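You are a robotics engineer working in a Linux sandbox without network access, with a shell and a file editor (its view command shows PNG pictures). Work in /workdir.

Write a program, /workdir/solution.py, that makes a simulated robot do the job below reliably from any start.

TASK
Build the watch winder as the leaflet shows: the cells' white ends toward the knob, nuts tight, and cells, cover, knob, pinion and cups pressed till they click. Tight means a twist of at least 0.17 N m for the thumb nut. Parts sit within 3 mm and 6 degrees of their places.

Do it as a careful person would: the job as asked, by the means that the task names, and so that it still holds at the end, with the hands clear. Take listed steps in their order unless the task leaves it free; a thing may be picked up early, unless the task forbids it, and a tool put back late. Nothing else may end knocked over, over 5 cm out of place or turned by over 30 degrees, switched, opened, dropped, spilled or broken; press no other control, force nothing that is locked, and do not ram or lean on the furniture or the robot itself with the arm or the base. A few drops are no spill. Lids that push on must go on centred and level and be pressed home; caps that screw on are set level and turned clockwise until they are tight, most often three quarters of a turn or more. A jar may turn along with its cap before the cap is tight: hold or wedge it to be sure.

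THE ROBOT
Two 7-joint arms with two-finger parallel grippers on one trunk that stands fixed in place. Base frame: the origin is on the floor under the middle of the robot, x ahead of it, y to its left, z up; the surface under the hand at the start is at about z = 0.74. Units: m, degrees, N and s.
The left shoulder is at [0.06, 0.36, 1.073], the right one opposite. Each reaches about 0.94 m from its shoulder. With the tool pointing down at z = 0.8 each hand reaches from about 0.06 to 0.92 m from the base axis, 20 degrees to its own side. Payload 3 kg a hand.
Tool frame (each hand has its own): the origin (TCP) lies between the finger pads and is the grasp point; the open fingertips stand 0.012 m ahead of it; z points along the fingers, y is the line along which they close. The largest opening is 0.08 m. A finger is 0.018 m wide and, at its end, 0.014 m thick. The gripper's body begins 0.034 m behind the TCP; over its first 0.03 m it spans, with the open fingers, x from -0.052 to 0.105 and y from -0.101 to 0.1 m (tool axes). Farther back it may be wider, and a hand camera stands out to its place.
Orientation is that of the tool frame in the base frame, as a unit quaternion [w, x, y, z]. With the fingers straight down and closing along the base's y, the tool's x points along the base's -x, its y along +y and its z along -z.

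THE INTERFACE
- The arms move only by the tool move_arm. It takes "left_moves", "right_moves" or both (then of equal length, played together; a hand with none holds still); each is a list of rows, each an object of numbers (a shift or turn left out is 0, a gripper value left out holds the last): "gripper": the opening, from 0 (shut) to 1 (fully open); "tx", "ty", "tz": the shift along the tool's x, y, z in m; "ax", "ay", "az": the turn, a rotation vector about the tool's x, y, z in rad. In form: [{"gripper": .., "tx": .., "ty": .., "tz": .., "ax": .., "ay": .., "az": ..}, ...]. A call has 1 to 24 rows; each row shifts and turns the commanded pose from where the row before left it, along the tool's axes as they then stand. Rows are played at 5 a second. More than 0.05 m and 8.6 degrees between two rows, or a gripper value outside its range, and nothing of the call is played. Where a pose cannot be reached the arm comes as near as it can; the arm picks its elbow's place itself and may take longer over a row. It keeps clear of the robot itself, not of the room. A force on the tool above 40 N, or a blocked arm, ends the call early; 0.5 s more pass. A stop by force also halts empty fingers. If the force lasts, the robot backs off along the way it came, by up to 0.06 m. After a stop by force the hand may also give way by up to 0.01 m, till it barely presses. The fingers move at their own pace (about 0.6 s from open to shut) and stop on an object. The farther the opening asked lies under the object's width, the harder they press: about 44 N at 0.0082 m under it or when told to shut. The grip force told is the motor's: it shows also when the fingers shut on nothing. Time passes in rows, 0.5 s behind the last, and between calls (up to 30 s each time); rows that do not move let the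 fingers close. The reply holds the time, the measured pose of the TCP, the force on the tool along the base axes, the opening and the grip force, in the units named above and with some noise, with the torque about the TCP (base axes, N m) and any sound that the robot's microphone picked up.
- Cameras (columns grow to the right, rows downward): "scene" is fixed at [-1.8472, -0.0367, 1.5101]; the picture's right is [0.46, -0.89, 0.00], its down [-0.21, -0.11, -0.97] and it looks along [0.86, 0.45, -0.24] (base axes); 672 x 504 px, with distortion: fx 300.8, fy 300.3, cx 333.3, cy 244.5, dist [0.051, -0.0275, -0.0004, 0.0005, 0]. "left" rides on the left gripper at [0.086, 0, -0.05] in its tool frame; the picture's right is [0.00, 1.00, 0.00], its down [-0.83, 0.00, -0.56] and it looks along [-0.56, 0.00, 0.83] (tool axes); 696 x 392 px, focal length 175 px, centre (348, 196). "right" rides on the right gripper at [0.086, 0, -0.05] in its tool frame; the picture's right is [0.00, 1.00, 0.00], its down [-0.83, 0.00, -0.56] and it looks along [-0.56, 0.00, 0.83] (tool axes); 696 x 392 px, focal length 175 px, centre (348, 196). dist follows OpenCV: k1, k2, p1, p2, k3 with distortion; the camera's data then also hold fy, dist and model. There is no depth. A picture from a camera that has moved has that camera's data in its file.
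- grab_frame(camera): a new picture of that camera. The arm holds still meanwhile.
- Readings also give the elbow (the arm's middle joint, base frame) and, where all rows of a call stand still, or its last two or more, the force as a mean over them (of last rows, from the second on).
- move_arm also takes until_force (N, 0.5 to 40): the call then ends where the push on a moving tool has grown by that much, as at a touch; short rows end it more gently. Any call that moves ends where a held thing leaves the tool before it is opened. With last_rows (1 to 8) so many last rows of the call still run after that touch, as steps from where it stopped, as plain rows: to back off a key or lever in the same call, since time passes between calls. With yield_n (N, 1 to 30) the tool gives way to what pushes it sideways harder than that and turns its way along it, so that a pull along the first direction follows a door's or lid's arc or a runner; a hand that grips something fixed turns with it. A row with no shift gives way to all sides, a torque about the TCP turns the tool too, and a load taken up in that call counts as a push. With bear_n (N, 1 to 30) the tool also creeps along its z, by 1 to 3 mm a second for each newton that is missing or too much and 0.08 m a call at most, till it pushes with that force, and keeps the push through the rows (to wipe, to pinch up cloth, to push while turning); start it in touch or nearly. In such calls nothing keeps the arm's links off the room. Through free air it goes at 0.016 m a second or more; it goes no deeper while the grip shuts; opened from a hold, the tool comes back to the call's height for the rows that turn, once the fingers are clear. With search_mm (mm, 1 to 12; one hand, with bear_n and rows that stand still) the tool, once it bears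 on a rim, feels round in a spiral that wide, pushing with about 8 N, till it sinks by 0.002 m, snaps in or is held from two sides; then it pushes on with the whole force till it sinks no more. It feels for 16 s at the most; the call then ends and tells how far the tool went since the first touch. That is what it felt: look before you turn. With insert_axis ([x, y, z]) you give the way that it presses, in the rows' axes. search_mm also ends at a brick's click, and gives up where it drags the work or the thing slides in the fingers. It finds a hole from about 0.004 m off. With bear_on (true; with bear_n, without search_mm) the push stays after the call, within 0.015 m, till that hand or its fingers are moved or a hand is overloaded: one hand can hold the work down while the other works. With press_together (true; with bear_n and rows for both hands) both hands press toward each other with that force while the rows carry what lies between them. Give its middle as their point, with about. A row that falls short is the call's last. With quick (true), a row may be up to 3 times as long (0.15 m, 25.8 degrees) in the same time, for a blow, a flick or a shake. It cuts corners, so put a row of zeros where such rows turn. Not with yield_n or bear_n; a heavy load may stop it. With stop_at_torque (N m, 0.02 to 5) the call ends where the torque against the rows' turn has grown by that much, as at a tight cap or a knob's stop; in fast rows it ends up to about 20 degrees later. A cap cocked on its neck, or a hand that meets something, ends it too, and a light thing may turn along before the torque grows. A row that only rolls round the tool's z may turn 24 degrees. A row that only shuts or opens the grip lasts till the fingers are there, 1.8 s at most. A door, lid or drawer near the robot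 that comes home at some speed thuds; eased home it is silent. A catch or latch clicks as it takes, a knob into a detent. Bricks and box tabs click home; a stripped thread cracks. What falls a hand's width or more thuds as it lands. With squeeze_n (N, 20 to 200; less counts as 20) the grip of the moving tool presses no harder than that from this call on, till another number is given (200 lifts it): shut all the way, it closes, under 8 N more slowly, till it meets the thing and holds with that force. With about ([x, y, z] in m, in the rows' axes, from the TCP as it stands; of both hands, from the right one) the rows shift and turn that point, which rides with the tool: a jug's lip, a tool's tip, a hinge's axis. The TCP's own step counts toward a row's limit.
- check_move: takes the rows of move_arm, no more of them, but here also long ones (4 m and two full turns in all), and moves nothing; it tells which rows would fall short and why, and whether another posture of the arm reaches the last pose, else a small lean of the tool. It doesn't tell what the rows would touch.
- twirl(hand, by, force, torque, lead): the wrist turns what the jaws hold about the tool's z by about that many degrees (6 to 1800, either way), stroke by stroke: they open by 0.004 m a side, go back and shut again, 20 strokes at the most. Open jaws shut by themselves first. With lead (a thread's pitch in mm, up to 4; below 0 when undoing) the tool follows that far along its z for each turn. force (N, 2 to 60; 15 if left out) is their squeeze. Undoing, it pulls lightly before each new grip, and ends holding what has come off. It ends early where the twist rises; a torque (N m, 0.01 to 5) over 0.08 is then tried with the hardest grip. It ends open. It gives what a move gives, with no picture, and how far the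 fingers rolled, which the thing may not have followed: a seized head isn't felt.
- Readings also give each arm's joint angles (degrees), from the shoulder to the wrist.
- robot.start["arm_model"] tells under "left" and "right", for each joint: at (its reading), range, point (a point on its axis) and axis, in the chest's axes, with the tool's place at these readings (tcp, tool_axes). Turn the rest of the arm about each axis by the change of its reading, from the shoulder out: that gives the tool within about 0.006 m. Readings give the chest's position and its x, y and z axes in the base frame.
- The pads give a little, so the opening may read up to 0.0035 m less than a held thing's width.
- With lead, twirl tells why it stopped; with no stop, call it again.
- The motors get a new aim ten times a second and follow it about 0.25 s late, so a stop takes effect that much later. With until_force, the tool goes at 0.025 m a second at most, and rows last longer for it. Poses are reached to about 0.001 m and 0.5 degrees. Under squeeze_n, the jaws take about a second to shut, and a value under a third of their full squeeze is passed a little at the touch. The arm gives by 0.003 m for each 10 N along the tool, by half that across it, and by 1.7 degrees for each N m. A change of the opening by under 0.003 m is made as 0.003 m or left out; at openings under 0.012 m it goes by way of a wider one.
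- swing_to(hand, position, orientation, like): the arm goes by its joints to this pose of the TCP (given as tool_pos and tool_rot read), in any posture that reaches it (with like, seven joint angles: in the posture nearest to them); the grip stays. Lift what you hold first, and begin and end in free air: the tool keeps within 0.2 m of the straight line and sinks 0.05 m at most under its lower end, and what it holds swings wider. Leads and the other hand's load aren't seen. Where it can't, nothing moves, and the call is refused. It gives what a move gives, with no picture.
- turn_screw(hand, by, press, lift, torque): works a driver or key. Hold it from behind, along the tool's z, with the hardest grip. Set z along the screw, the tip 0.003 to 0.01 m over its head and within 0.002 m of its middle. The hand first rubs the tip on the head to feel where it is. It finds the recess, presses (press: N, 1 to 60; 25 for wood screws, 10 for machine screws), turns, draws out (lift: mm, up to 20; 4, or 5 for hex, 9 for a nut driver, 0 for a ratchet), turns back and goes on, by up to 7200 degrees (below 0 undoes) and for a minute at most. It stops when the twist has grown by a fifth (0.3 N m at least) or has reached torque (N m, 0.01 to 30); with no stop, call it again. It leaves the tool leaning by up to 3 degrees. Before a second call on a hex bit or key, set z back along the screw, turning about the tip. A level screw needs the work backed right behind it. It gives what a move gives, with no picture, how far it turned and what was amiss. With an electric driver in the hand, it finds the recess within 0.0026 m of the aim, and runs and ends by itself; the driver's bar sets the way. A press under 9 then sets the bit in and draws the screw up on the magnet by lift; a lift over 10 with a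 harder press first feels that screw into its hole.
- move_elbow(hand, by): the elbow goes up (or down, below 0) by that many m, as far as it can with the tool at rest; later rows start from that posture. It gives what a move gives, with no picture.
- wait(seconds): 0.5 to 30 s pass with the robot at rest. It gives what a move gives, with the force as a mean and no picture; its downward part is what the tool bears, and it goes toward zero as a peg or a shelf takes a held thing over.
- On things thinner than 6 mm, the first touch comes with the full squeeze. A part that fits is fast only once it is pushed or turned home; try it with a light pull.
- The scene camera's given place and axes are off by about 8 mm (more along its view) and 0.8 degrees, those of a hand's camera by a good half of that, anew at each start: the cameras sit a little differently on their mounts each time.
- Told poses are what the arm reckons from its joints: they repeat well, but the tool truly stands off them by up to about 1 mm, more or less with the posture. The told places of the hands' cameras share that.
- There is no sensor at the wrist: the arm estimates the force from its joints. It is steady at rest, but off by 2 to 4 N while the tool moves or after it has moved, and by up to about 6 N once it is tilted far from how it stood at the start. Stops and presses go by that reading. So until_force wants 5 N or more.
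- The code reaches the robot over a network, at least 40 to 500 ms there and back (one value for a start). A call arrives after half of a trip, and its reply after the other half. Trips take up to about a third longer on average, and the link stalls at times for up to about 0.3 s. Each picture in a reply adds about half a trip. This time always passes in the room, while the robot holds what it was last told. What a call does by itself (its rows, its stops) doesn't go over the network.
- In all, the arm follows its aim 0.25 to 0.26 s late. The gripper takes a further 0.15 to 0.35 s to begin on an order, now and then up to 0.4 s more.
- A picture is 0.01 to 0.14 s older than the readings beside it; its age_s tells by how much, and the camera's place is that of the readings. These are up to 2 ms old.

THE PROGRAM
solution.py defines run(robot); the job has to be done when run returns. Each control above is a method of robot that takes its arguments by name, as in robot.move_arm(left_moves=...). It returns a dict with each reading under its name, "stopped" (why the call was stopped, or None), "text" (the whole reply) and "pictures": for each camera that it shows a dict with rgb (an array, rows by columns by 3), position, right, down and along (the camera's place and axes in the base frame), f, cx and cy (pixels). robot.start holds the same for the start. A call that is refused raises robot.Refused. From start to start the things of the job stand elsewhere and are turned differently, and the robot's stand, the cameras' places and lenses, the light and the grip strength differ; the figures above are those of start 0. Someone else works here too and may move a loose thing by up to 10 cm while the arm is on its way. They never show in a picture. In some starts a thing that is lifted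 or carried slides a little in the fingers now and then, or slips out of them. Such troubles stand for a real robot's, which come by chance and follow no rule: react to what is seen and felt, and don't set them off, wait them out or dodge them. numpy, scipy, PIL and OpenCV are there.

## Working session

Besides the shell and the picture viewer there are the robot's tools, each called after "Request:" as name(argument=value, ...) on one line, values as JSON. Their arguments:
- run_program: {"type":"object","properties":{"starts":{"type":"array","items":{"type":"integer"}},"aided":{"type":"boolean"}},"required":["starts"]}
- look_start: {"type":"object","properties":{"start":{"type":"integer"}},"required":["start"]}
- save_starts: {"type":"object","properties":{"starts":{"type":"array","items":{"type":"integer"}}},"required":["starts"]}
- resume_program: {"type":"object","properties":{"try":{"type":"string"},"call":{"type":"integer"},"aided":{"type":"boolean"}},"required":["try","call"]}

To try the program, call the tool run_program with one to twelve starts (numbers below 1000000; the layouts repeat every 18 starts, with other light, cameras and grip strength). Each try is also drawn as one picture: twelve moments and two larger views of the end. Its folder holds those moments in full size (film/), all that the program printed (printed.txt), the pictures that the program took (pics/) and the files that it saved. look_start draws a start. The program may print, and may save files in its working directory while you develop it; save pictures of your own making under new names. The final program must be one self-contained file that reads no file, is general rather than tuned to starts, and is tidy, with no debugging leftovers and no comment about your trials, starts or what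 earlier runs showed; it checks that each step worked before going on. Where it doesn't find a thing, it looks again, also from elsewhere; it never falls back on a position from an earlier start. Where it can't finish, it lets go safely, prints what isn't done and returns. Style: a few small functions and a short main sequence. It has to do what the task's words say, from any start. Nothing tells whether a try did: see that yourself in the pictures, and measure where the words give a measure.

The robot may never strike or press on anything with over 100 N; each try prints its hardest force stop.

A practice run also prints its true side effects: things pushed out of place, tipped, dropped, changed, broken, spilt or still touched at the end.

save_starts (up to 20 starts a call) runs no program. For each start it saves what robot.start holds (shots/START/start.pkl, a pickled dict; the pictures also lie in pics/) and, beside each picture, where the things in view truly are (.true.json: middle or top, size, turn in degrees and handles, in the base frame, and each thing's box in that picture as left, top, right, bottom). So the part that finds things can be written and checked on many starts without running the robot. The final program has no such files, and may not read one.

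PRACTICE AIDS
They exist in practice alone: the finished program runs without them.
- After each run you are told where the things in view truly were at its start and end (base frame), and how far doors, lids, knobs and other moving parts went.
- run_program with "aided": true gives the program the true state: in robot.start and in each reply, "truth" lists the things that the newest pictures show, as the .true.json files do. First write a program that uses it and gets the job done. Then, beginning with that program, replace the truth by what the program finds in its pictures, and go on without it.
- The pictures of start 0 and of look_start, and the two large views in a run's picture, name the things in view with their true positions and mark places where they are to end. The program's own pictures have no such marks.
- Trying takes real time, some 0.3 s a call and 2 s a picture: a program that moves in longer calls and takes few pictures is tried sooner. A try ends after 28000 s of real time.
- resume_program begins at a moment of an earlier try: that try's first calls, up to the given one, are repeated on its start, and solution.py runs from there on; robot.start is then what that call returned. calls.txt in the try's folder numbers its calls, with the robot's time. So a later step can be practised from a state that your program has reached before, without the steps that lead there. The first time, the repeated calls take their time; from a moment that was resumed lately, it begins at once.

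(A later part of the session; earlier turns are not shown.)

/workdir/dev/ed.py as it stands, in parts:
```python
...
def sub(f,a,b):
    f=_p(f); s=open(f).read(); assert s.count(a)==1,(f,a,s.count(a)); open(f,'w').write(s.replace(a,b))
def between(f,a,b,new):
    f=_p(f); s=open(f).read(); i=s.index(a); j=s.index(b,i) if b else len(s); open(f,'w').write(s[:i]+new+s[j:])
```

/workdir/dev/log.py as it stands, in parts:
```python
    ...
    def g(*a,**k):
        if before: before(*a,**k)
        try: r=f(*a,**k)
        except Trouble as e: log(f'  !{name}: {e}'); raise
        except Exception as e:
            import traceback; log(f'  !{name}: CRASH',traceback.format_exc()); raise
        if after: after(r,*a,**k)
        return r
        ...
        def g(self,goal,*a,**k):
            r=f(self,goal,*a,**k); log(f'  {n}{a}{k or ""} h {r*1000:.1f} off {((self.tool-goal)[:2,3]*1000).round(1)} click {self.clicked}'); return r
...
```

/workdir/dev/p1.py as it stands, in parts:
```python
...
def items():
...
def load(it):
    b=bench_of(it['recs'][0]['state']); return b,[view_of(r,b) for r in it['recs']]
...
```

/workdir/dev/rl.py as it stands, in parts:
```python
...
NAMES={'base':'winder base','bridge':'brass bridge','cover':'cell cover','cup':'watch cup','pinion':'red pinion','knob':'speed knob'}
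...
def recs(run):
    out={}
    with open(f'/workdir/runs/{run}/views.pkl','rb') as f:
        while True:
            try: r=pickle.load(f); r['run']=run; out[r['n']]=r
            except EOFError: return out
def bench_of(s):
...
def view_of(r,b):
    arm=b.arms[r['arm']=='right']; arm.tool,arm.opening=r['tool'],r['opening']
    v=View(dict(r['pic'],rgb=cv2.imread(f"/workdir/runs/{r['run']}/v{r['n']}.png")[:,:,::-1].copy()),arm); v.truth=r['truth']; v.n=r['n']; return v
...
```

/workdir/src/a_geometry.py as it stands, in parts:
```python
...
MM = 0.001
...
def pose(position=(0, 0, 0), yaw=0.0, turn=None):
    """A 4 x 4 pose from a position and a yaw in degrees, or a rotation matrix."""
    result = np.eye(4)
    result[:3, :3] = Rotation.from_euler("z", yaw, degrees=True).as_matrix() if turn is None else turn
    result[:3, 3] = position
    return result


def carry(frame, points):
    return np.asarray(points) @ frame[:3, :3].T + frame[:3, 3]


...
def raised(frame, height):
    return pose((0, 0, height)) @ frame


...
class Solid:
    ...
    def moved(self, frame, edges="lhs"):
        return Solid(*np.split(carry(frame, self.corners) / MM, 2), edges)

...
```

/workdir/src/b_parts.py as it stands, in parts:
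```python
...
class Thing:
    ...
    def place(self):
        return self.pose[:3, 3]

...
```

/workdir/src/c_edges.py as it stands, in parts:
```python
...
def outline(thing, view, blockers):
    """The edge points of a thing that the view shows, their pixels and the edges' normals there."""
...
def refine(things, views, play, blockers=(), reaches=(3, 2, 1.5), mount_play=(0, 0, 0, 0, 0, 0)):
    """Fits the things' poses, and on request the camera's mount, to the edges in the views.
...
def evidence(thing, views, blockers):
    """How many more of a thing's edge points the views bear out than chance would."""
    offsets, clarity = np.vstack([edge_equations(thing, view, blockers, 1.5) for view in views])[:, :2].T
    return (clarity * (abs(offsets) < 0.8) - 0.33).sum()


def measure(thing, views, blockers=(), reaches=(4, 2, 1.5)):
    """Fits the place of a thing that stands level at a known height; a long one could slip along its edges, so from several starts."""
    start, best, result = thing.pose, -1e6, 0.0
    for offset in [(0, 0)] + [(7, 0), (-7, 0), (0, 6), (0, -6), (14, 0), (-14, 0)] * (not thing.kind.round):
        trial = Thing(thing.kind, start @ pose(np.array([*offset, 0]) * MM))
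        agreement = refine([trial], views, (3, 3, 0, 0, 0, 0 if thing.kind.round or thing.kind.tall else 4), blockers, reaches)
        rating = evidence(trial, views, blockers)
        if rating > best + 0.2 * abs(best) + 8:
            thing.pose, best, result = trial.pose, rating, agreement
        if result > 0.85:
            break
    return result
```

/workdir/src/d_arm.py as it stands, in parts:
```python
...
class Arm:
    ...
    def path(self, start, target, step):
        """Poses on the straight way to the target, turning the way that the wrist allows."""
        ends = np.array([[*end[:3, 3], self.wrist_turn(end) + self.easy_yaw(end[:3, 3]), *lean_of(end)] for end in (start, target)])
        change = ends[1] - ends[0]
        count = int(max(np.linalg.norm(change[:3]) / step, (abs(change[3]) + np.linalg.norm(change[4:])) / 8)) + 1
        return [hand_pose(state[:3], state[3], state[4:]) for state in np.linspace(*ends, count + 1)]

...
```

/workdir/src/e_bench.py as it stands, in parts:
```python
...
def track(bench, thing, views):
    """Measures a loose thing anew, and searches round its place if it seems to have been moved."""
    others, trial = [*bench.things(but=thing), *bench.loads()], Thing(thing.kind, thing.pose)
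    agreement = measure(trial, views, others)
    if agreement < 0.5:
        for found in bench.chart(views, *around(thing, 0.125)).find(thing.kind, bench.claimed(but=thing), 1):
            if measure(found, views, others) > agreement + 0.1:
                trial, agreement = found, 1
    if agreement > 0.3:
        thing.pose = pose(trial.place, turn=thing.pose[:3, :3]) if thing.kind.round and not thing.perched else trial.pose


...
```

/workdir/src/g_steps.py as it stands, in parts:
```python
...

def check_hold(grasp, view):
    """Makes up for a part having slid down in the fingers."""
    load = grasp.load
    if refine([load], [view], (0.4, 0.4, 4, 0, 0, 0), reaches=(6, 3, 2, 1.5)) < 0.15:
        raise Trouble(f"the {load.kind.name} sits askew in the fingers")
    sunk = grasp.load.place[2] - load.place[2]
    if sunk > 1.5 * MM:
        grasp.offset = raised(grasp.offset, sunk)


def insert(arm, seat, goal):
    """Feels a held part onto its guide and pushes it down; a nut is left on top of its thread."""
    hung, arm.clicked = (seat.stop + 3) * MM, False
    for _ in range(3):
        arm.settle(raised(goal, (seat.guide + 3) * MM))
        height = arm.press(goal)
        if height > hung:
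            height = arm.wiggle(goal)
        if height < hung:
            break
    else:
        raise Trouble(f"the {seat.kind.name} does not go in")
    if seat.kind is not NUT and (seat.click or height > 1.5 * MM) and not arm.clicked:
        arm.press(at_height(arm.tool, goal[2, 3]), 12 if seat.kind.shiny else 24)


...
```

```bash
cd /workdir/dev && cat p1.py; cat x7.py; ls -la /tmp/perch.pkl; python3 - <<'E'
import pickle,collections
I=pickle.load(open('/tmp/perch.pkl','rb')); print(len(I),I[0]); print(collections.Counter((i['kind']) for i in I)); print(collections.Counter((i['on']) for i in I))
E
cat ed.py; cp -r ../src /tmp/src_035
```

```text
from rl import *
import re
def items():
    out=[]
    for d in sorted(glob.glob('/workdir/runs/031_*')):
        run=os.path.basename(d); R=recs(run); prev=[]
        for m in re.finditer(r'PERCH (\d+) (\d+) \|(.*?)\|(.*?)\|(.*)',open(d+'/log.txt').read()):
            rs=[R[n] for n in sorted(R) if int(m[1])<n<=int(m[2])]
            if not rs: continue
            kind=KD[m[3]]; p=np.array(eval(m[5])); b=bench_of(rs[0]['state'])
            c=[t for r in rs for t in r['truth'] if t['name']==NAMES.get(kind.name,kind.name) and np.linalg.norm(np.array(t['centre'][:2])-p[:2])<0.15 and t['centre'][2]>0.7
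               and not any(np.linalg.norm(o.place[:2]-t['centre'][:2])<0.006 for o in b.parts(kind)) and not any(np.linalg.norm(np.array(o)-t['centre'])<0.006 for o in prev)]
            t=min(c[::-1],key=lambda t:np.linalg.norm(np.array(t['centre'][:2])-p[:2])) if c else None
            if t: prev.append(t['centre'])
            out.append(dict(key=f'{run[9:]}:{m[2]}',recs=rs,kind=m[3],on=m[4],p=p,truth=t))
    return out
def crop(v,P,half,sz=150):
    c=v.project(P); r=half*175/carry(np.linalg.inv(v.camera),P)[2]; k=sz/(2*r)
    M=np.array([[k,0,sz/2-k*c[0]],[0,k,sz/2-k*c[1]]]); return cv2.warpAffine(v.image[...,::-1].astype(np.uint8),M,(sz,sz),flags=cv2.INTER_CUBIC)
def load(it):
    b=bench_of(it['recs'][0]['state']); return b,[view_of(r,b) for r in it['recs']]
if __name__=='__main__':
    I=items(); pickle.dump(I,open('/tmp/perch.pkl','wb')); ims=[]
    for it in sorted(I,key=lambda it:it['on']):
        b,V=load(it); t=it['truth']; P=np.array(t['centre']) if t else it['p']*(1,1,0)+(0,0,0.76)
        im=crop(V[len(V)//2],P,0.06 if it['kind'] in('cover','cup') else 0.045,130)
        cv2.putText(im,f"{it['key']} {it['kind'][:7]}",(2,10),0,0.35,(0,255,255))
        if t: cv2.putText(im,f"t{t['tilt']} z{t['foot_top_z'][0]*1000-740:.0f} d{np.linalg.norm(P[:2]-it['p'][:2])*1000:.0f}",(2,126),0,0.35,(0,255,255))
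        ims.append(im)
    print(len(I)); sheet(ims,11)

# ======== development: drop parts on other things and look at them
def run(robot):
    bench=Bench(robot); rng=np.random.default_rng(int(robot.start['left_tool_pos'][0]*1e4))
    persist(bench,lambda b:None)
    kinds=[CELL,CELL,KNOB,MOTOR,PINION,SMALL_GEAR,SMALL_GEAR,LARGE_GEAR,SPACER,SPACER,NUT,NUT,CUP,COVER,GOLD_WATCH]; rng.shuffle(kinds)
    rest=[r for r in bench.rests if r.kind is CELL_REST][0]; br=bench.parts(BRIDGE)[0]; u=lambda a:rng.uniform(-a,a)
    T=[('cellrest',rest.pose,(45+u(20),u(14))),('bridge',br.pose,(70+u(30),u(25))),('base',bench.base.pose,(70+u(25),u(40))),('bridge',br.pose,(-60+u(30),u(25))),
       ('base',bench.base.pose,(-70+u(25),u(40))),('cellrest',rest.pose,(-50+u(20),u(14))),('base',bench.base.pose,(u(15),u(40)))]
    for name,frame,(x,y) in T:
        P=carry(frame,np.array([x,y,0])*MM); P[2]=TABLE
        for kind in list(kinds):
            if kind in (COVER,CUP,GOLD_WATCH) and name=='cellrest': continue
            opts=[(g,pose(P,yaw)@g.offset) for part in bench.parts(kind) for g in itertools.islice(grasps(bench,part),6) for yaw in rng.permutation(12)*30]
            opts=[(g,t) for g,t in opts if g.arm.strain(bench.over(g.arm,t)).max()<0.95 and bench.allows(g.arm,at_height(t,TABLE+0.1),margin=0.01)]
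            if not opts: continue
            kinds.remove(kind); g,t=opts[0]; arm=g.arm
            try:
                if not pick(bench,g): continue
                bench.travel(arm,bench.over(arm,t)); load=g.load; arm.grasp=None; arm.grip(min(0.08,arm.opening+6*MM)); arm.lift()
                n0=DEV['n']; look_round(bench,Thing(kind,pose(P+(0,0,0.03 if name=='base' else 0.012))))
                log(f' PERCH {n0} {DEV["n"]} |{kind.name}|{name}|{load.place.round(4).tolist()}')
            except Trouble as e:
                log(' TROUBLE',e); arm.grasp=None
            break
    bench.park()
-rw-r--r-- 1 agent agent 1656921 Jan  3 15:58 /tmp/perch.pkl
80 {'key': '0:86', 'recs': [{'n': 78, 'arm': 'left', 'pic': {'position': array([0.6318, 0.274 , 0.8721]), 'right': array([ 3.662e-01, -9.305e-01,  1.000e-04]), 'down': array([-0.7678, -0.3021,  0.5649]), 'along': array([-0.5257, -0.2069, -0.8252]), 'f': 175.3, 'cx': 348.0, 'cy': 196.0, 'age_s': 0.042}, 'tool': array([[ 9.30004793e-01,  3.67526371e-01, -3.93076333e-03,
         5.51700000e-01],
       [ 3.67526371e-01, -9.30012799e-01, -7.48526214e-04,
         2.43100000e-01],
       [-3.93076333e-03, -7.48526214e-04, -9.99991994e-01,
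         8.22000000e-01],
       [ 0.00000000e+00,  0.00000000e+00,  0.00000000e+00,
         1.00000000e+00]]), 'opening': 0.08, 'mount': array([[ 9.99991503e-01,  4.06955957e-03, -6.57563390e-04,
        -1.02571810e-03],
       [-4.06838071e-03,  9.99990132e-01,  1.78427625e-03,
        -4.03848148e-03],
       [ 6.64818120e-04, -1.78158587e-03,  9.99998192e-01,
        -6.36891101e-03],
       [ 0.00000000e+00,  0.00000000e+00,  0.00000000e+00,
         1.00000000e+00]]), 'truth': [{'name': 'winder base', 'centre': [0.734, -0.092, 0.775], 'size': [0.224, 0.11, 0.07], 'yaw': -3.0, 'tilt': 0, 'foot_top_z': [0.74, 0.81]}, {'name': 'motor', 'centre': [0.567, 0.404, 0.759], 'size': [0.02, 0.024, 0.038], 'yaw': -148.0, 'tilt': 0, 'foot_top_z': [0.74, 0.778]}, {'name': 'large gear', 'centre': [0.615, 0.145, 0.756], 'size': [0.047, 0.047, 0.032], 'yaw': 5.0, 'tilt': 0, 'foot_top_z': [0.74, 0.772]}, {'name': 'spacer', 'centre': [0.57, 0.229, 0.748], 'size': [0.016, 0.016, 0.029], 'yaw': -11.0, 'tilt': 90, 'foot_top_z': [0.737, 0.759]}, {'name': 'small gear', 'centre': [0.485, 0.216, 0.747], 'size': [0.019, 0.019, 0.013], 'yaw': 93.0, 'tilt': 0, 'foot_top_z': [0.74, 0.753]}, {'name': 'spacer', 'centre': [0.597, 0.209, 0.754], 'size': [0.016, 0.016, 0.029], 'yaw': -27.0, 'tilt': 0, 'foot_top_z': [0.74, 0.769]}, {'name': 'brass bridge', 'centre': [0.523, -0.037, 0.757], 'size': [0.216, 0.032, 0.006], 'yaw': -89.0, 'tilt': 0, 'foot_top_z': [0.754, 0.76]}, {'name': 'gold watch', 'centre': [0.724, -0.333, 0.758], 'size': [0.052, 0.052, 0.037], 'yaw': -140.0, 'tilt': 0, 'foot_top_z': [0.74, 0.777]}, {'name': 'silver watch', 'centre': [0.789, -0.22, 0.758], 'size': [0.052, 0.052, 0.037], 'yaw': -177.0, 'tilt': 0, 'foot_top_z': [0.74, 0.777]}, {'name': 'cell', 'centre': [0.785, 0.374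, 0.747], 'size': [0.05, 0.014, 0.014], 'yaw': -129.0, 'tilt': 0, 'foot_top_z': [0.74, 0.754]}, {'name': 'cell', 'centre': [0.735, 0.134, 0.747], 'size': [0.05, 0.014, 0.014], 'yaw': -7.0, 'tilt': 0, 'foot_top_z': [0.74, 0.754]}, {'name': 'cell cover', 'centre': [0.494, 0.376, 0.75], 'size': [0.125, 0.028, 0.021], 'yaw': 111.0, 'tilt': 0, 'foot_top_z': [0.74, 0.761]}, {'name': 'red pinion', 'centre': [0.725, 0.202, 0.747], 'size': [0.015, 0.015, 0.014], 'yaw': -119.0, 'tilt': 0, 'foot_top_z': [0.74, 0.754]}, {'name': 'thumb nut', 'centre': [0.831, -0.283, 0.747], 'size': [0.024, 0.024, 0.013], 'yaw': -54.0, 'tilt': 0, 'foot_top_z': [0.74, 0.753]}, {'name': 'watch cup', 'centre': [0.586, -0.224, 0.754], 'size': [0.058, 0.058, 0.027], 'yaw': -180.0, 'tilt': 0, 'foot_top_z': [0.74, 0.767]}, {'name': 'thumb nut', 'centre': [0.692, -0.258, 0.747], 'size': [0.024, 0.024, 0.013], 'yaw': -14.0, 'tilt': 0, 'foot_top_z': [0.74, 0.753]}], 'held': None, 'state': {'done': 0, 'surveys': 1, 'mounts': [[[0.9999915, 0.0040696, -0.0006576, -0.0010257], [-0.0040684, 0.9999901, 0.0017843, -0.0040385], [0.0006648, -0.0017816, 0.9999982, -0.0063689], [0.0, 0.0, 0.0, 1.0]], [[0.9999458, 0.0081513, 0.0064759, -0.0012423], [-0.0081504, 0.9999668, -0.0001725, -0.0019618], [-0.0064771, 0.0001197, 0.999979, -0.0051027], [0.0, 0.0, 0.0, 1.0]]], 'table': [[0.441, -0.654, 0.0], [1.14, -0.654, 0.0], [1.14, 0.588, 0.0], [0.441, 0.588, 0.0], [0.441, -0.654, 2.0], [1.14, -0.654, 2.0], [1.14, 0.588, 2.0], [0.441, 0.588, 2.0]], 'things': [('leaflet', [[0.999261, -0.038433, 0.0, 0.880096], [0.038433, 0.999261, 0.0, -0.0375], [0.0, 0.0, 1.0, 0.74], [0.0, 0.0, 0.0, 1.0]]), ('base', [[0.998499, 0.054774, 0.0, 0.7332], [-0.054774, 0.998499, 0.0, -0.091947], [0.0, 0.0, 1.0, 0.74], [0.0, 0.0, 0.0, 1.0]]), ('cell rest',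 [[0.001371, -0.999999, 0.0, 0.540485], [0.999999, 0.001371, 0.0, 0.19426], [0.0, 0.0, 1.0, 0.74], [0.0, 0.0, 0.0, 1.0]]), ('bridge rest', [[-0.027178, -0.999631, 0.0, 0.522606], [0.999631, -0.027178, 0.0, -0.037525], [0.0, 0.0, 1.0, 0.74], [0.0, 0.0, 0.0, 1.0]]), ('bridge', [[-0.027178, -0.999631, 0.0, 0.522606], [0.999631, -0.027178, 0.0, -0.037525], [0.0, 0.0, 1.0, 0.754], [0.0, 0.0, 0.0, 1.0]]), ('cover', [[-0.352533, -0.935799, 0.0, 0.494528], [0.935799, -0.352533, 0.0, 0.376311], [0.0, 0.0, 1.0, 0.74], [0.0, 0.0, 0.0, 1.0]]), ('cup', [[1.0, 0.0, 0.0, 0.586481], [0.0, 1.0, 0.0, -0.225164], [0.0, 0.0, 1.0, 0.74], [0.0, 0.0, 0.0, 1.0]]), ('cup', [[1.0, 0.0, 0.0, 0.634852], [0.0, 1.0, 0.0, -0.456168], [0.0, 0.0, 1.0, 0.74], [0.0, 0.0, 0.0, 1.0]]), ('large gear', [[1.0, 0.0, 0.0, 0.614973], [0.0, 1.0, 0.0, 0.144297], [0.0, 0.0, 1.0, 0.74], [0.0, 0.0, 0.0, 1.0]]), ('large gear', [[1.0, 0.0, 0.0, 0.861566], [0.0, 1.0, 0.0, 0.376511], [0.0, 0.0, 1.0, 0.74], [0.0, 0.0, 0.0, 1.0]]), ('gold watch', [[1.0, 0.0, 0.0, 0.724289], [0.0, 1.0, 0.0, -0.33287], [0.0, 0.0, 1.0, 0.74], [0.0, 0.0, 0.0, 1.0]]), ('silver watch', [[1.0, 0.0, 0.0, 0.789662], [0.0, 1.0, 0.0, -0.220331], [0.0, 0.0, 1.0, 0.74], [0.0, 0.0, 0.0, 1.0]]), ('cell', [[0.993305, 0.115522, 0.0, 0.734724], [-0.115522, 0.993305, 0.0, 0.134107], [0.0, 0.0, 1.0, 0.74], [0.0, 0.0, 0.0, 1.0]]), ('cell', [[-0.629452, 0.77704, 0.0, 0.784878], [-0.77704, -0.629452, 0.0, 0.374938], [0.0, 0.0, 1.0, 0.74], [0.0, 0.0, 0.0, 1.0]]), ('motor', [[0.854814, -0.518934, 0.0, 0.567295], [0.518934, 0.854814, 0.0, 0.404013], [0.0, 0.0, 1.0, 0.74], [0.0, 0.0, 0.0, 1.0]]), ('thumb nut', [[1.0, 0.0, 0.0, 0.691816], [0.0, 1.0, 0.0, -0.259171], [0.0, 0.0, 1.0, 0.74], [0.0, 0.0, 0.0, 1.0]]), ('thumb nut', [[1.0, 0.0, 0.0, 0.830774], [0.0, 1.0, 0.0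, -0.283036], [0.0, 0.0, 1.0, 0.74], [0.0, 0.0, 0.0, 1.0]]), ('pinion', [[1.0, 0.0, 0.0, 0.724805], [0.0, 1.0, 0.0, 0.200761], [0.0, 0.0, 1.0, 0.74], [0.0, 0.0, 0.0, 1.0]]), ('spacer', [[1.0, 0.0, 0.0, 0.59569], [0.0, 1.0, 0.0, 0.208522], [0.0, 0.0, 1.0, 0.74], [0.0, 0.0, 0.0, 1.0]]), ('small gear', [[1.0, 0.0, 0.0, 0.484461], [0.0, 1.0, 0.0, 0.216254], [0.0, 0.0, 1.0, 0.74], [0.0, 0.0, 0.0, 1.0]]), ('small gear', [[1.0, 0.0, 0.0, 0.798812], [0.0, 1.0, 0.0, 0.179811], [0.0, 0.0, 1.0, 0.74], [0.0, 0.0, 0.0, 1.0]]), ('knob', [[1.0, 0.0, 0.0, 0.883667], [0.0, 1.0, 0.0, -0.342634], [0.0, 0.0, 1.0, 0.74], [0.0, 0.0, 0.0, 1.0]])], 'held': [None, None]}, 'run': '031_start0'}, {'n': 82, 'arm': 'left', 'pic': {'position': array([0.5087, 0.3161, 0.8724]), 'right': array([0.8538, 0.5206, 0.0026]), 'down': array([ 0.4298, -0.7075,  0.561 ]), 'along': array([ 0.2939, -0.4779, -0.8277]), 'f': 175.3, 'cx': 348.0, 'cy': 196.0, 'age_s': 0.021}, 'tool': array([[-5.21521632e-01,  8.53237499e-01,  9.78483371e-04,
         5.52800000e-01],
       [ 8.53237499e-01,  5.21519631e-01,  1.74486196e-03,
         2.42700000e-01],
       [ 9.78483371e-04,  1.74486196e-03, -9.99997999e-01,
         8.21700000e-01],
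       [ 0.00000000e+00,  0.00000000e+00,  0.00000000e+00,
         1.00000000e+00]]), 'opening': 0.08, 'mount': array([[ 9.99991503e-01,  4.06955957e-03, -6.57563390e-04,
        -1.02571810e-03],
       [-4.06838071e-03,  9.99990132e-01,  1.78427625e-03,
        -4.03848148e-03],
       [ 6.64818120e-04, -1.78158587e-03,  9.99998192e-01,
        -6.36891101e-03],
       [ 0.00000000e+00,  0.00000000e+00,  0.00000000e+00,
         1.00000000e+00]]), 'truth': [{'name': 'winder base', 'centre': [0.734, -0.092, 0.775], 'size': [0.224, 0.11, 0.07], 'yaw': -3.0, 'tilt': 0, 'foot_top_z': [0.74, 0.81]}, {'name': 'motor', 'centre': [0.567, 0.404, 0.759], 'size': [0.02, 0.024, 0.038], 'yaw': -148.0, 'tilt': 0, 'foot_top_z': [0.74, 0.778]}, {'name': 'large gear', 'centre': [0.615, 0.145, 0.756], 'size': [0.047, 0.047, 0.032], 'yaw': 5.0, 'tilt': 0, 'foot_top_z': [0.74, 0.772]}, {'name': 'spacer', 'centre': [0.57, 0.229, 0.748], 'size': [0.016, 0.016, 0.029], 'yaw': -11.0, 'tilt': 90, 'foot_top_z': [0.737, 0.759]}, {'name': 'small gear', 'centre': [0.485, 0.216, 0.747], 'size': [0.019, 0.019, 0.013], 'yaw': 93.0, 'tilt': 0, 'foot_top_z': [0.74, 0.753]}, {'name': 'large gear', 'centre': [0.861, 0.376, 0.756], 'size': [0.047, 0.047, 0.032], 'yaw': -44.0, 'tilt': 0, 'foot_top_z': [0.74, 0.772]}, {'name': 'spacer', 'centre': [0.597, 0.209, 0.754], 'size': [0.016, 0.016, 0.029], 'yaw': -27.0, 'tilt': 0, 'foot_top_z': [0.74, 0.769]}, {'name': 'brass bridge', 'centre': [0.523, -0.037, 0.757], 'size': [0.216, 0.032, 0.006], 'yaw': -89.0, 'tilt': 0, 'foot_top_z': [0.754, 0.76]}, {'name': 'gold watch', 'centre': [0.724, -0.333, 0.758], 'size': [0.052, 0.052, 0.037], 'yaw': -140.0, 'tilt': 0, 'foot_top_z': [0.74, 0.777]}, {'name': 'silver watch', 'centre': [0.789, -0.22, 0.758], 'size': [0.052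, 0.052, 0.037], 'yaw': -177.0, 'tilt': 0, 'foot_top_z': [0.74, 0.777]}, {'name': 'cell', 'centre': [0.785, 0.374, 0.747], 'size': [0.05, 0.014, 0.014], 'yaw': -129.0, 'tilt': 0, 'foot_top_z': [0.74, 0.754]}, {'name': 'cell', 'centre': [0.735, 0.134, 0.747], 'size': [0.05, 0.014, 0.014], 'yaw': -7.0, 'tilt': 0, 'foot_top_z': [0.74, 0.754]}, {'name': 'cell cover', 'centre': [0.494, 0.376, 0.75], 'size': [0.125, 0.028, 0.021], 'yaw': 111.0, 'tilt': 0, 'foot_top_z': [0.74, 0.761]}, {'name': 'red pinion', 'centre': [0.725, 0.202, 0.747], 'size': [0.015, 0.015, 0.014], 'yaw': -119.0, 'tilt': 0, 'foot_top_z': [0.74, 0.754]}, {'name': 'thumb nut', 'centre': [0.831, -0.283, 0.747], 'size': [0.024, 0.024, 0.013], 'yaw': -54.0, 'tilt': 0, 'foot_top_z': [0.74, 0.753]}, {'name': 'watch cup', 'centre': [0.586, -0.224, 0.754], 'size': [0.058, 0.058, 0.027], 'yaw': -180.0, 'tilt': 0, 'foot_top_z': [0.74, 0.767]}], 'held': None, 'state': {'done': 0, 'surveys': 1, 'mounts': [[[0.9999915, 0.0040696, -0.0006576, -0.0010257], [-0.0040684, 0.9999901, 0.0017843, -0.0040385], [0.0006648, -0.0017816, 0.9999982, -0.0063689], [0.0, 0.0, 0.0, 1.0]], [[0.9999458, 0.0081513, 0.0064759, -0.0012423], [-0.0081504, 0.9999668, -0.0001725, -0.0019618], [-0.0064771, 0.0001197, 0.999979, -0.0051027], [0.0, 0.0, 0.0, 1.0]]], 'table': [[0.441, -0.654, 0.0], [1.14, -0.654, 0.0], [1.14, 0.588, 0.0], [0.441, 0.588, 0.0], [0.441, -0.654, 2.0], [1.14, -0.654, 2.0], [1.14, 0.588, 2.0], [0.441, 0.588, 2.0]], 'things': [('leaflet', [[0.999261, -0.038433, 0.0, 0.880096], [0.038433, 0.999261, 0.0, -0.0375], [0.0, 0.0, 1.0, 0.74], [0.0, 0.0, 0.0, 1.0]]), ('base', [[0.998499, 0.054774, 0.0, 0.7332], [-0.054774, 0.998499, 0.0, -0.091947], [0.0, 0.0, 1.0, 0.74], [0.0, 0.0, 0.0, 1.0]]), ('cell rest', [[0.001371, -0.999999,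 0.0, 0.540485], [0.999999, 0.001371, 0.0, 0.19426], [0.0, 0.0, 1.0, 0.74], [0.0, 0.0, 0.0, 1.0]]), ('bridge rest', [[-0.027178, -0.999631, 0.0, 0.522606], [0.999631, -0.027178, 0.0, -0.037525], [0.0, 0.0, 1.0, 0.74], [0.0, 0.0, 0.0, 1.0]]), ('bridge', [[-0.027178, -0.999631, 0.0, 0.522606], [0.999631, -0.027178, 0.0, -0.037525], [0.0, 0.0, 1.0, 0.754], [0.0, 0.0, 0.0, 1.0]]), ('cover', [[-0.352533, -0.935799, 0.0, 0.494528], [0.935799, -0.352533, 0.0, 0.376311], [0.0, 0.0, 1.0, 0.74], [0.0, 0.0, 0.0, 1.0]]), ('cup', [[1.0, 0.0, 0.0, 0.586481], [0.0, 1.0, 0.0, -0.225164], [0.0, 0.0, 1.0, 0.74], [0.0, 0.0, 0.0, 1.0]]), ('cup', [[1.0, 0.0, 0.0, 0.634852], [0.0, 1.0, 0.0, -0.456168], [0.0, 0.0, 1.0, 0.74], [0.0, 0.0, 0.0, 1.0]]), ('large gear', [[1.0, 0.0, 0.0, 0.614973], [0.0, 1.0, 0.0, 0.144297], [0.0, 0.0, 1.0, 0.74], [0.0, 0.0, 0.0, 1.0]]), ('large gear', [[1.0, 0.0, 0.0, 0.861566], [0.0, 1.0, 0.0, 0.376511], [0.0, 0.0, 1.0, 0.74], [0.0, 0.0, 0.0, 1.0]]), ('gold watch', [[1.0, 0.0, 0.0, 0.724289], [0.0, 1.0, 0.0, -0.33287], [0.0, 0.0, 1.0, 0.74], [0.0, 0.0, 0.0, 1.0]]), ('silver watch', [[1.0, 0.0, 0.0, 0.789662], [0.0, 1.0, 0.0, -0.220331], [0.0, 0.0, 1.0, 0.74], [0.0, 0.0, 0.0, 1.0]]), ('cell', [[0.993305, 0.115522, 0.0, 0.734724], [-0.115522, 0.993305, 0.0, 0.134107], [0.0, 0.0, 1.0, 0.74], [0.0, 0.0, 0.0, 1.0]]), ('cell', [[-0.629452, 0.77704, 0.0, 0.784878], [-0.77704, -0.629452, 0.0, 0.374938], [0.0, 0.0, 1.0, 0.74], [0.0, 0.0, 0.0, 1.0]]), ('motor', [[0.854814, -0.518934, 0.0, 0.567295], [0.518934, 0.854814, 0.0, 0.404013], [0.0, 0.0, 1.0, 0.74], [0.0, 0.0, 0.0, 1.0]]), ('thumb nut', [[1.0, 0.0, 0.0, 0.691816], [0.0, 1.0, 0.0, -0.259171], [0.0, 0.0, 1.0, 0.74], [0.0, 0.0, 0.0, 1.0]]), ('thumb nut', [[1.0, 0.0, 0.0, 0.830774], [0.0, 1.0, 0.0, -0.283036], [0.0, 0.0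, 1.0, 0.74], [0.0, 0.0, 0.0, 1.0]]), ('pinion', [[1.0, 0.0, 0.0, 0.724805], [0.0, 1.0, 0.0, 0.200761], [0.0, 0.0, 1.0, 0.74], [0.0, 0.0, 0.0, 1.0]]), ('spacer', [[1.0, 0.0, 0.0, 0.59569], [0.0, 1.0, 0.0, 0.208522], [0.0, 0.0, 1.0, 0.74], [0.0, 0.0, 0.0, 1.0]]), ('small gear', [[1.0, 0.0, 0.0, 0.484461], [0.0, 1.0, 0.0, 0.216254], [0.0, 0.0, 1.0, 0.74], [0.0, 0.0, 0.0, 1.0]]), ('small gear', [[1.0, 0.0, 0.0, 0.798812], [0.0, 1.0, 0.0, 0.179811], [0.0, 0.0, 1.0, 0.74], [0.0, 0.0, 0.0, 1.0]]), ('knob', [[1.0, 0.0, 0.0, 0.883667], [0.0, 1.0, 0.0, -0.342634], [0.0, 0.0, 1.0, 0.74], [0.0, 0.0, 0.0, 1.0]])], 'held': [None, None]}, 'run': '031_start0'}, {'n': 86, 'arm': 'left', 'pic': {'position': array([0.4874, 0.1858, 0.8722]), 'right': array([-6.630e-01,  7.485e-01,  6.000e-04]), 'down': array([0.6185, 0.5474, 0.5637]), 'along': array([ 0.4216,  0.3742, -0.826 ]), 'f': 175.3, 'cx': 348.0, 'cy': 196.0, 'age_s': 0.047}, 'tool': array([[-7.48013249e-01, -6.63683415e-01, -7.09821835e-04,
         5.52100000e-01],
       [-6.63683415e-01,  7.48011249e-01,  1.86953075e-03,
         2.42000000e-01],
       [-7.09821835e-04,  1.86953075e-03, -9.99998001e-01,
         8.21700000e-01],
       [ 0.00000000e+00,  0.00000000e+00,  0.00000000e+00,
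         1.00000000e+00]]), 'opening': 0.08, 'mount': array([[ 9.99991503e-01,  4.06955957e-03, -6.57563390e-04,
        -1.02571810e-03],
       [-4.06838071e-03,  9.99990132e-01,  1.78427625e-03,
        -4.03848148e-03],
       [ 6.64818120e-04, -1.78158587e-03,  9.99998192e-01,
        -6.36891101e-03],
       [ 0.00000000e+00,  0.00000000e+00,  0.00000000e+00,
         1.00000000e+00]]), 'truth': [{'name': 'winder base', 'centre': [0.734, -0.092, 0.775], 'size': [0.224, 0.11, 0.07], 'yaw': -3.0, 'tilt': 0, 'foot_top_z': [0.74, 0.81]}, {'name': 'motor', 'centre': [0.567, 0.404, 0.759], 'size': [0.02, 0.024, 0.038], 'yaw': -148.0, 'tilt': 0, 'foot_top_z': [0.74, 0.778]}, {'name': 'small gear', 'centre': [0.799, 0.18, 0.747], 'size': [0.019, 0.019, 0.013], 'yaw': 75.0, 'tilt': 0, 'foot_top_z': [0.74, 0.753]}, {'name': 'large gear', 'centre': [0.615, 0.145, 0.756], 'size': [0.047, 0.047, 0.032], 'yaw': 5.0, 'tilt': 0, 'foot_top_z': [0.74, 0.772]}, {'name': 'spacer', 'centre': [0.57, 0.229, 0.748], 'size': [0.016, 0.016, 0.029], 'yaw': -11.0, 'tilt': 90, 'foot_top_z': [0.737, 0.759]}, {'name': 'small gear', 'centre': [0.485, 0.216, 0.747], 'size': [0.019, 0.019, 0.013], 'yaw': 93.0, 'tilt': 0, 'foot_top_z': [0.74, 0.753]}, {'name': 'large gear', 'centre': [0.861, 0.376, 0.756], 'size': [0.047, 0.047, 0.032], 'yaw': -44.0, 'tilt': 0, 'foot_top_z': [0.74, 0.772]}, {'name': 'spacer', 'centre': [0.597, 0.209, 0.754], 'size': [0.016, 0.016, 0.029], 'yaw': -27.0, 'tilt': 0, 'foot_top_z': [0.74, 0.769]}, {'name': 'brass bridge', 'centre': [0.523, -0.037, 0.757], 'size': [0.216, 0.032, 0.006], 'yaw': -89.0, 'tilt': 0, 'foot_top_z': [0.754, 0.76]}, {'name': 'gold watch', 'centre': [0.724, -0.333, 0.758], 'size': [0.052, 0.052, 0.037], 'yaw': -140.0, 'tilt': 0, 'foot_top_z': [0.74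, 0.777]}, {'name': 'silver watch', 'centre': [0.789, -0.22, 0.758], 'size': [0.052, 0.052, 0.037], 'yaw': -177.0, 'tilt': 0, 'foot_top_z': [0.74, 0.777]}, {'name': 'cell', 'centre': [0.785, 0.374, 0.747], 'size': [0.05, 0.014, 0.014], 'yaw': -129.0, 'tilt': 0, 'foot_top_z': [0.74, 0.754]}, {'name': 'cell', 'centre': [0.735, 0.134, 0.747], 'size': [0.05, 0.014, 0.014], 'yaw': -7.0, 'tilt': 0, 'foot_top_z': [0.74, 0.754]}, {'name': 'cell cover', 'centre': [0.494, 0.376, 0.75], 'size': [0.125, 0.028, 0.021], 'yaw': 111.0, 'tilt': 0, 'foot_top_z': [0.74, 0.761]}, {'name': 'red pinion', 'centre': [0.725, 0.202, 0.747], 'size': [0.015, 0.015, 0.014], 'yaw': -119.0, 'tilt': 0, 'foot_top_z': [0.74, 0.754]}, {'name': 'thumb nut', 'centre': [0.831, -0.283, 0.747], 'size': [0.024, 0.024, 0.013], 'yaw': -54.0, 'tilt': 0, 'foot_top_z': [0.74, 0.753]}], 'held': None, 'state': {'done': 0, 'surveys': 1, 'mounts': [[[0.9999915, 0.0040696, -0.0006576, -0.0010257], [-0.0040684, 0.9999901, 0.0017843, -0.0040385], [0.0006648, -0.0017816, 0.9999982, -0.0063689], [0.0, 0.0, 0.0, 1.0]], [[0.9999458, 0.0081513, 0.0064759, -0.0012423], [-0.0081504, 0.9999668, -0.0001725, -0.0019618], [-0.0064771, 0.0001197, 0.999979, -0.0051027], [0.0, 0.0, 0.0, 1.0]]], 'table': [[0.441, -0.654, 0.0], [1.14, -0.654, 0.0], [1.14, 0.588, 0.0], [0.441, 0.588, 0.0], [0.441, -0.654, 2.0], [1.14, -0.654, 2.0], [1.14, 0.588, 2.0], [0.441, 0.588, 2.0]], 'things': [('leaflet', [[0.999261, -0.038433, 0.0, 0.880096], [0.038433, 0.999261, 0.0, -0.0375], [0.0, 0.0, 1.0, 0.74], [0.0, 0.0, 0.0, 1.0]]), ('base', [[0.998499, 0.054774, 0.0, 0.7332], [-0.054774, 0.998499, 0.0, -0.091947], [0.0, 0.0, 1.0, 0.74], [0.0, 0.0, 0.0, 1.0]]), ('cell rest', [[0.001371, -0.999999, 0.0, 0.540485], [0.999999, 0.001371, 0.0, 0.19426], [0.0, 0.0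, 1.0, 0.74], [0.0, 0.0, 0.0, 1.0]]), ('bridge rest', [[-0.027178, -0.999631, 0.0, 0.522606], [0.999631, -0.027178, 0.0, -0.037525], [0.0, 0.0, 1.0, 0.74], [0.0, 0.0, 0.0, 1.0]]), ('bridge', [[-0.027178, -0.999631, 0.0, 0.522606], [0.999631, -0.027178, 0.0, -0.037525], [0.0, 0.0, 1.0, 0.754], [0.0, 0.0, 0.0, 1.0]]), ('cover', [[-0.352533, -0.935799, 0.0, 0.494528], [0.935799, -0.352533, 0.0, 0.376311], [0.0, 0.0, 1.0, 0.74], [0.0, 0.0, 0.0, 1.0]]), ('cup', [[1.0, 0.0, 0.0, 0.586481], [0.0, 1.0, 0.0, -0.225164], [0.0, 0.0, 1.0, 0.74], [0.0, 0.0, 0.0, 1.0]]), ('cup', [[1.0, 0.0, 0.0, 0.634852], [0.0, 1.0, 0.0, -0.456168], [0.0, 0.0, 1.0, 0.74], [0.0, 0.0, 0.0, 1.0]]), ('large gear', [[1.0, 0.0, 0.0, 0.614973], [0.0, 1.0, 0.0, 0.144297], [0.0, 0.0, 1.0, 0.74], [0.0, 0.0, 0.0, 1.0]]), ('large gear', [[1.0, 0.0, 0.0, 0.861566], [0.0, 1.0, 0.0, 0.376511], [0.0, 0.0, 1.0, 0.74], [0.0, 0.0, 0.0, 1.0]]), ('gold watch', [[1.0, 0.0, 0.0, 0.724289], [0.0, 1.0, 0.0, -0.33287], [0.0, 0.0, 1.0, 0.74], [0.0, 0.0, 0.0, 1.0]]), ('silver watch', [[1.0, 0.0, 0.0, 0.789662], [0.0, 1.0, 0.0, -0.220331], [0.0, 0.0, 1.0, 0.74], [0.0, 0.0, 0.0, 1.0]]), ('cell', [[0.993305, 0.115522, 0.0, 0.734724], [-0.115522, 0.993305, 0.0, 0.134107], [0.0, 0.0, 1.0, 0.74], [0.0, 0.0, 0.0, 1.0]]), ('cell', [[-0.629452, 0.77704, 0.0, 0.784878], [-0.77704, -0.629452, 0.0, 0.374938], [0.0, 0.0, 1.0, 0.74], [0.0, 0.0, 0.0, 1.0]]), ('motor', [[0.854814, -0.518934, 0.0, 0.567295], [0.518934, 0.854814, 0.0, 0.404013], [0.0, 0.0, 1.0, 0.74], [0.0, 0.0, 0.0, 1.0]]), ('thumb nut', [[1.0, 0.0, 0.0, 0.691816], [0.0, 1.0, 0.0, -0.259171], [0.0, 0.0, 1.0, 0.74], [0.0, 0.0, 0.0, 1.0]]), ('thumb nut', [[1.0, 0.0, 0.0, 0.830774], [0.0, 1.0, 0.0, -0.283036], [0.0, 0.0, 1.0, 0.74], [0.0, 0.0, 0.0, 1.0]]), ('pinion', [[1.0, 0.0, 0.0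, 0.724805], [0.0, 1.0, 0.0, 0.200761], [0.0, 0.0, 1.0, 0.74], [0.0, 0.0, 0.0, 1.0]]), ('spacer', [[1.0, 0.0, 0.0, 0.59569], [0.0, 1.0, 0.0, 0.208522], [0.0, 0.0, 1.0, 0.74], [0.0, 0.0, 0.0, 1.0]]), ('small gear', [[1.0, 0.0, 0.0, 0.484461], [0.0, 1.0, 0.0, 0.216254], [0.0, 0.0, 1.0, 0.74], [0.0, 0.0, 0.0, 1.0]]), ('small gear', [[1.0, 0.0, 0.0, 0.798812], [0.0, 1.0, 0.0, 0.179811], [0.0, 0.0, 1.0, 0.74], [0.0, 0.0, 0.0, 1.0]]), ('knob', [[1.0, 0.0, 0.0, 0.883667], [0.0, 1.0, 0.0, -0.342634], [0.0, 0.0, 1.0, 0.74], [0.0, 0.0, 0.0, 1.0]])], 'held': [None, None]}, 'run': '031_start0'}], 'kind': 'spacer', 'on': 'cellrest', 'p': array([0.5524, 0.2431, 0.7896]), 'truth': {'name': 'spacer', 'centre': [0.57, 0.229, 0.748], 'size': [0.016, 0.016, 0.029], 'yaw': -11.0, 'tilt': 90, 'foot_top_z': [0.737, 0.759]}}
Counter({'cell': 13, 'thumb nut': 11, 'small gear': 11, 'spacer': 10, 'cup': 8, 'cover': 7, 'pinion': 6, 'knob': 5, 'large gear': 5, 'motor': 4})
Counter({'base': 32, 'cellrest': 24, 'bridge': 24})
def _p(f): return '/workdir/'+f if '/' in f else f'/workdir/src/{f}.py'
def sub(f,a,b):
    f=_p(f); s=open(f).read(); assert s.count(a)==1,(f,a,s.count(a)); open(f,'w').write(s.replace(a,b))
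def between(f,a,b,new):
    f=_p(f); s=open(f).read(); i=s.index(a); j=s.index(b,i) if b else len(s); open(f,'w').write(s[:i]+new+s[j:])
```

```bash
cd /workdir/dev && export OMP_NUM_THREADS=1 OPENBLAS_NUM_THREADS=1; cat > e.py <<'E'
from ed import *
between('c_edges','def measure(',None,'''def best_fit(thing, views, blockers, reaches, play, shifts):
    """Fits a thing from its supposed pose and, lest the fit catch on a wrong edge, from shifted ones (mm); returns the agreement."""
    start, best, result = thing.pose, -1e6, 0.0
    for shift in [(0, 0, 0), *shifts]:
        trial = Thing(thing.kind, start @ pose(np.array(shift) * MM))
        agreement = refine([trial], views, play, blockers, reaches)
        rating = evidence(trial, views, blockers)
        if rating > best + 0.2 * abs(best) + 8:
            thing.pose, best, result = trial.pose, rating, agreement
        if result > 0.85:
            break
    return result


def measure(thing, views, blockers=(), reaches=(4, 2, 1.5)):
    """Fits the place of a thing whose height and slope are known."""
    play = 3, 3, 0, 0, 0, 0 if thing.kind.round or thing.kind.tall else 4
    return best_fit(thing, views, blockers, reaches, play, [(7, 0, 0), (-7, 0, 0), (0, 6, 0), (0, -6, 0), (14, 0, 0), (-14, 0, 0)])
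''')
sub('e_bench','''    agreement = measure(trial, views, others)
    if agreement < 0.5:
''','''    if sum(len(outline(thing, view, others)[0]) for view in views) < 25:
        return
    agreement = measure(trial, views, others)
    if agreement < 0.5:
''')
sub('e_bench','''"""Measures a loose thing anew, and searches round its place if it seems to have been moved."""''','''"""Measures a loose thing anew unless it is hidden, and searches round its place if it seems to have been moved."""''')
between('g_steps','def check_hold(','def insert(','''def check_hold(grasp, view):
    """Makes up for a part having slid down in the fingers; returns how well it is seen there."""
    load = grasp.load
    agreement = best_fit(load, [view], (), (4, 2, 1.5), (0.4, 0.4, 4, 0, 0, 0), [(0, 0, -sunk) for sunk in range(4, 21, 4)])
    sunk = grasp.load.place[2] - load.place[2]
    if sunk > 1.5 * MM:
        grasp.offset = raised(grasp.offset, sunk)
    return agreement


''')
E
python3 e.py; cat > h1.py <<'E'
from rl import *
from multiprocessing import Pool
def f(run):
    R=recs(run); out=[]
    for n,r in R.items():
        if not r['held']: continue
        b=bench_of(r['state']); v=view_of(r,b); g=v.arm.grasp; l=g.load
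        if l.kind.tilt or l.pose[2,2]<0.99: continue
        c=[t for t in v.truth if t['name']==NAMES.get(l.kind.name,l.kind.name) and np.linalg.norm(np.array(t['centre'])-l.place)<0.05]
        if not c: continue
        ts=(carry(l.pose,l.kind.middle)[2]-c[0]['centre'][2])*1000
        a=check_hold(g,v); out.append((run,n,l.kind.name,a,ts,(l.place[2]-g.load.place[2])*1000))
    return out
with Pool(2) as P: O=sum(P.map(f,[os.path.basename(d) for d in sorted(glob.glob('/workdir/runs/03[025]_*'))],1),[])
print(len(O),'agree pct',np.percentile([o[3] for o in O],[0.5,1,2,5,50]))
for o in O:
    if abs(o[4]-o[5])>2.8 or o[3]<0.25 or o[4]>5: print(*o[:3],'%.2f true %.1f got %.1f'%o[3:])
E
time python3 h1.py
```

```text
1261 agree pct [0.29 0.37 0.41 0.47 0.69]
030_start11 382 small gear 0.31 true 21.1 got 0.0
030_start14 315 small gear 0.84 true 21.5 got 0.0
030_start17 387 small gear 0.91 true 21.3 got 0.0
030_start7 353 small gear 0.84 true 21.5 got 0.0
032_start11 383 small gear 0.81 true 20.3 got 0.0
032_start12 297 small gear 0.44 true 0.5 got 3.4
032_start12 299 small gear 0.26 true 20.7 got 0.0
032_start3 569 small gear 0.69 true 21.4 got 0.0
032_start3 750 large gear 0.31 true 3.0 got 0.0
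032_start4 242 cover 0.21 true -7.1 got 0.0
032_start4 244 cover 0.26 true -7.0 got 0.0
032_start4 518 small gear 0.66 true 20.8 got 0.0
032_start9 321 small gear 0.85 true 21.2 got 0.0
035_start102 364 small gear 0.71 true 21.7 got 0.0
035_start104 441 small gear 0.37 true 2.0 got 20.0
035_start104 965 cup 0.77 true 10.2 got 9.3
035_start104 967 cup 0.80 true 10.4 got 9.7
035_start104 991 cup 0.58 true 10.4 got 9.5
035_start104 996 cup 0.78 true 10.0 got 9.0
035_start104 1090 cup 0.76 true 12.2 got 12.1
035_start107 229 motor 0.14 true -0.5 got 0.0
035_start107 387 small gear 0.81 true 21.6 got 0.0
035_start108 265 cover 0.72 true 7.5 got 7.5
035_start108 267 cover 0.71 true 6.6 got 7.1
035_start109 287 small gear 0.82 true 20.8 got 0.0
035_start111 152 cell 0.54 true 5.7 got 0.0
035_start111 154 cell 0.46 true 5.5 got 0.0
real	0m22.619s
user	0m41.308s
sys	0m1.186s
```

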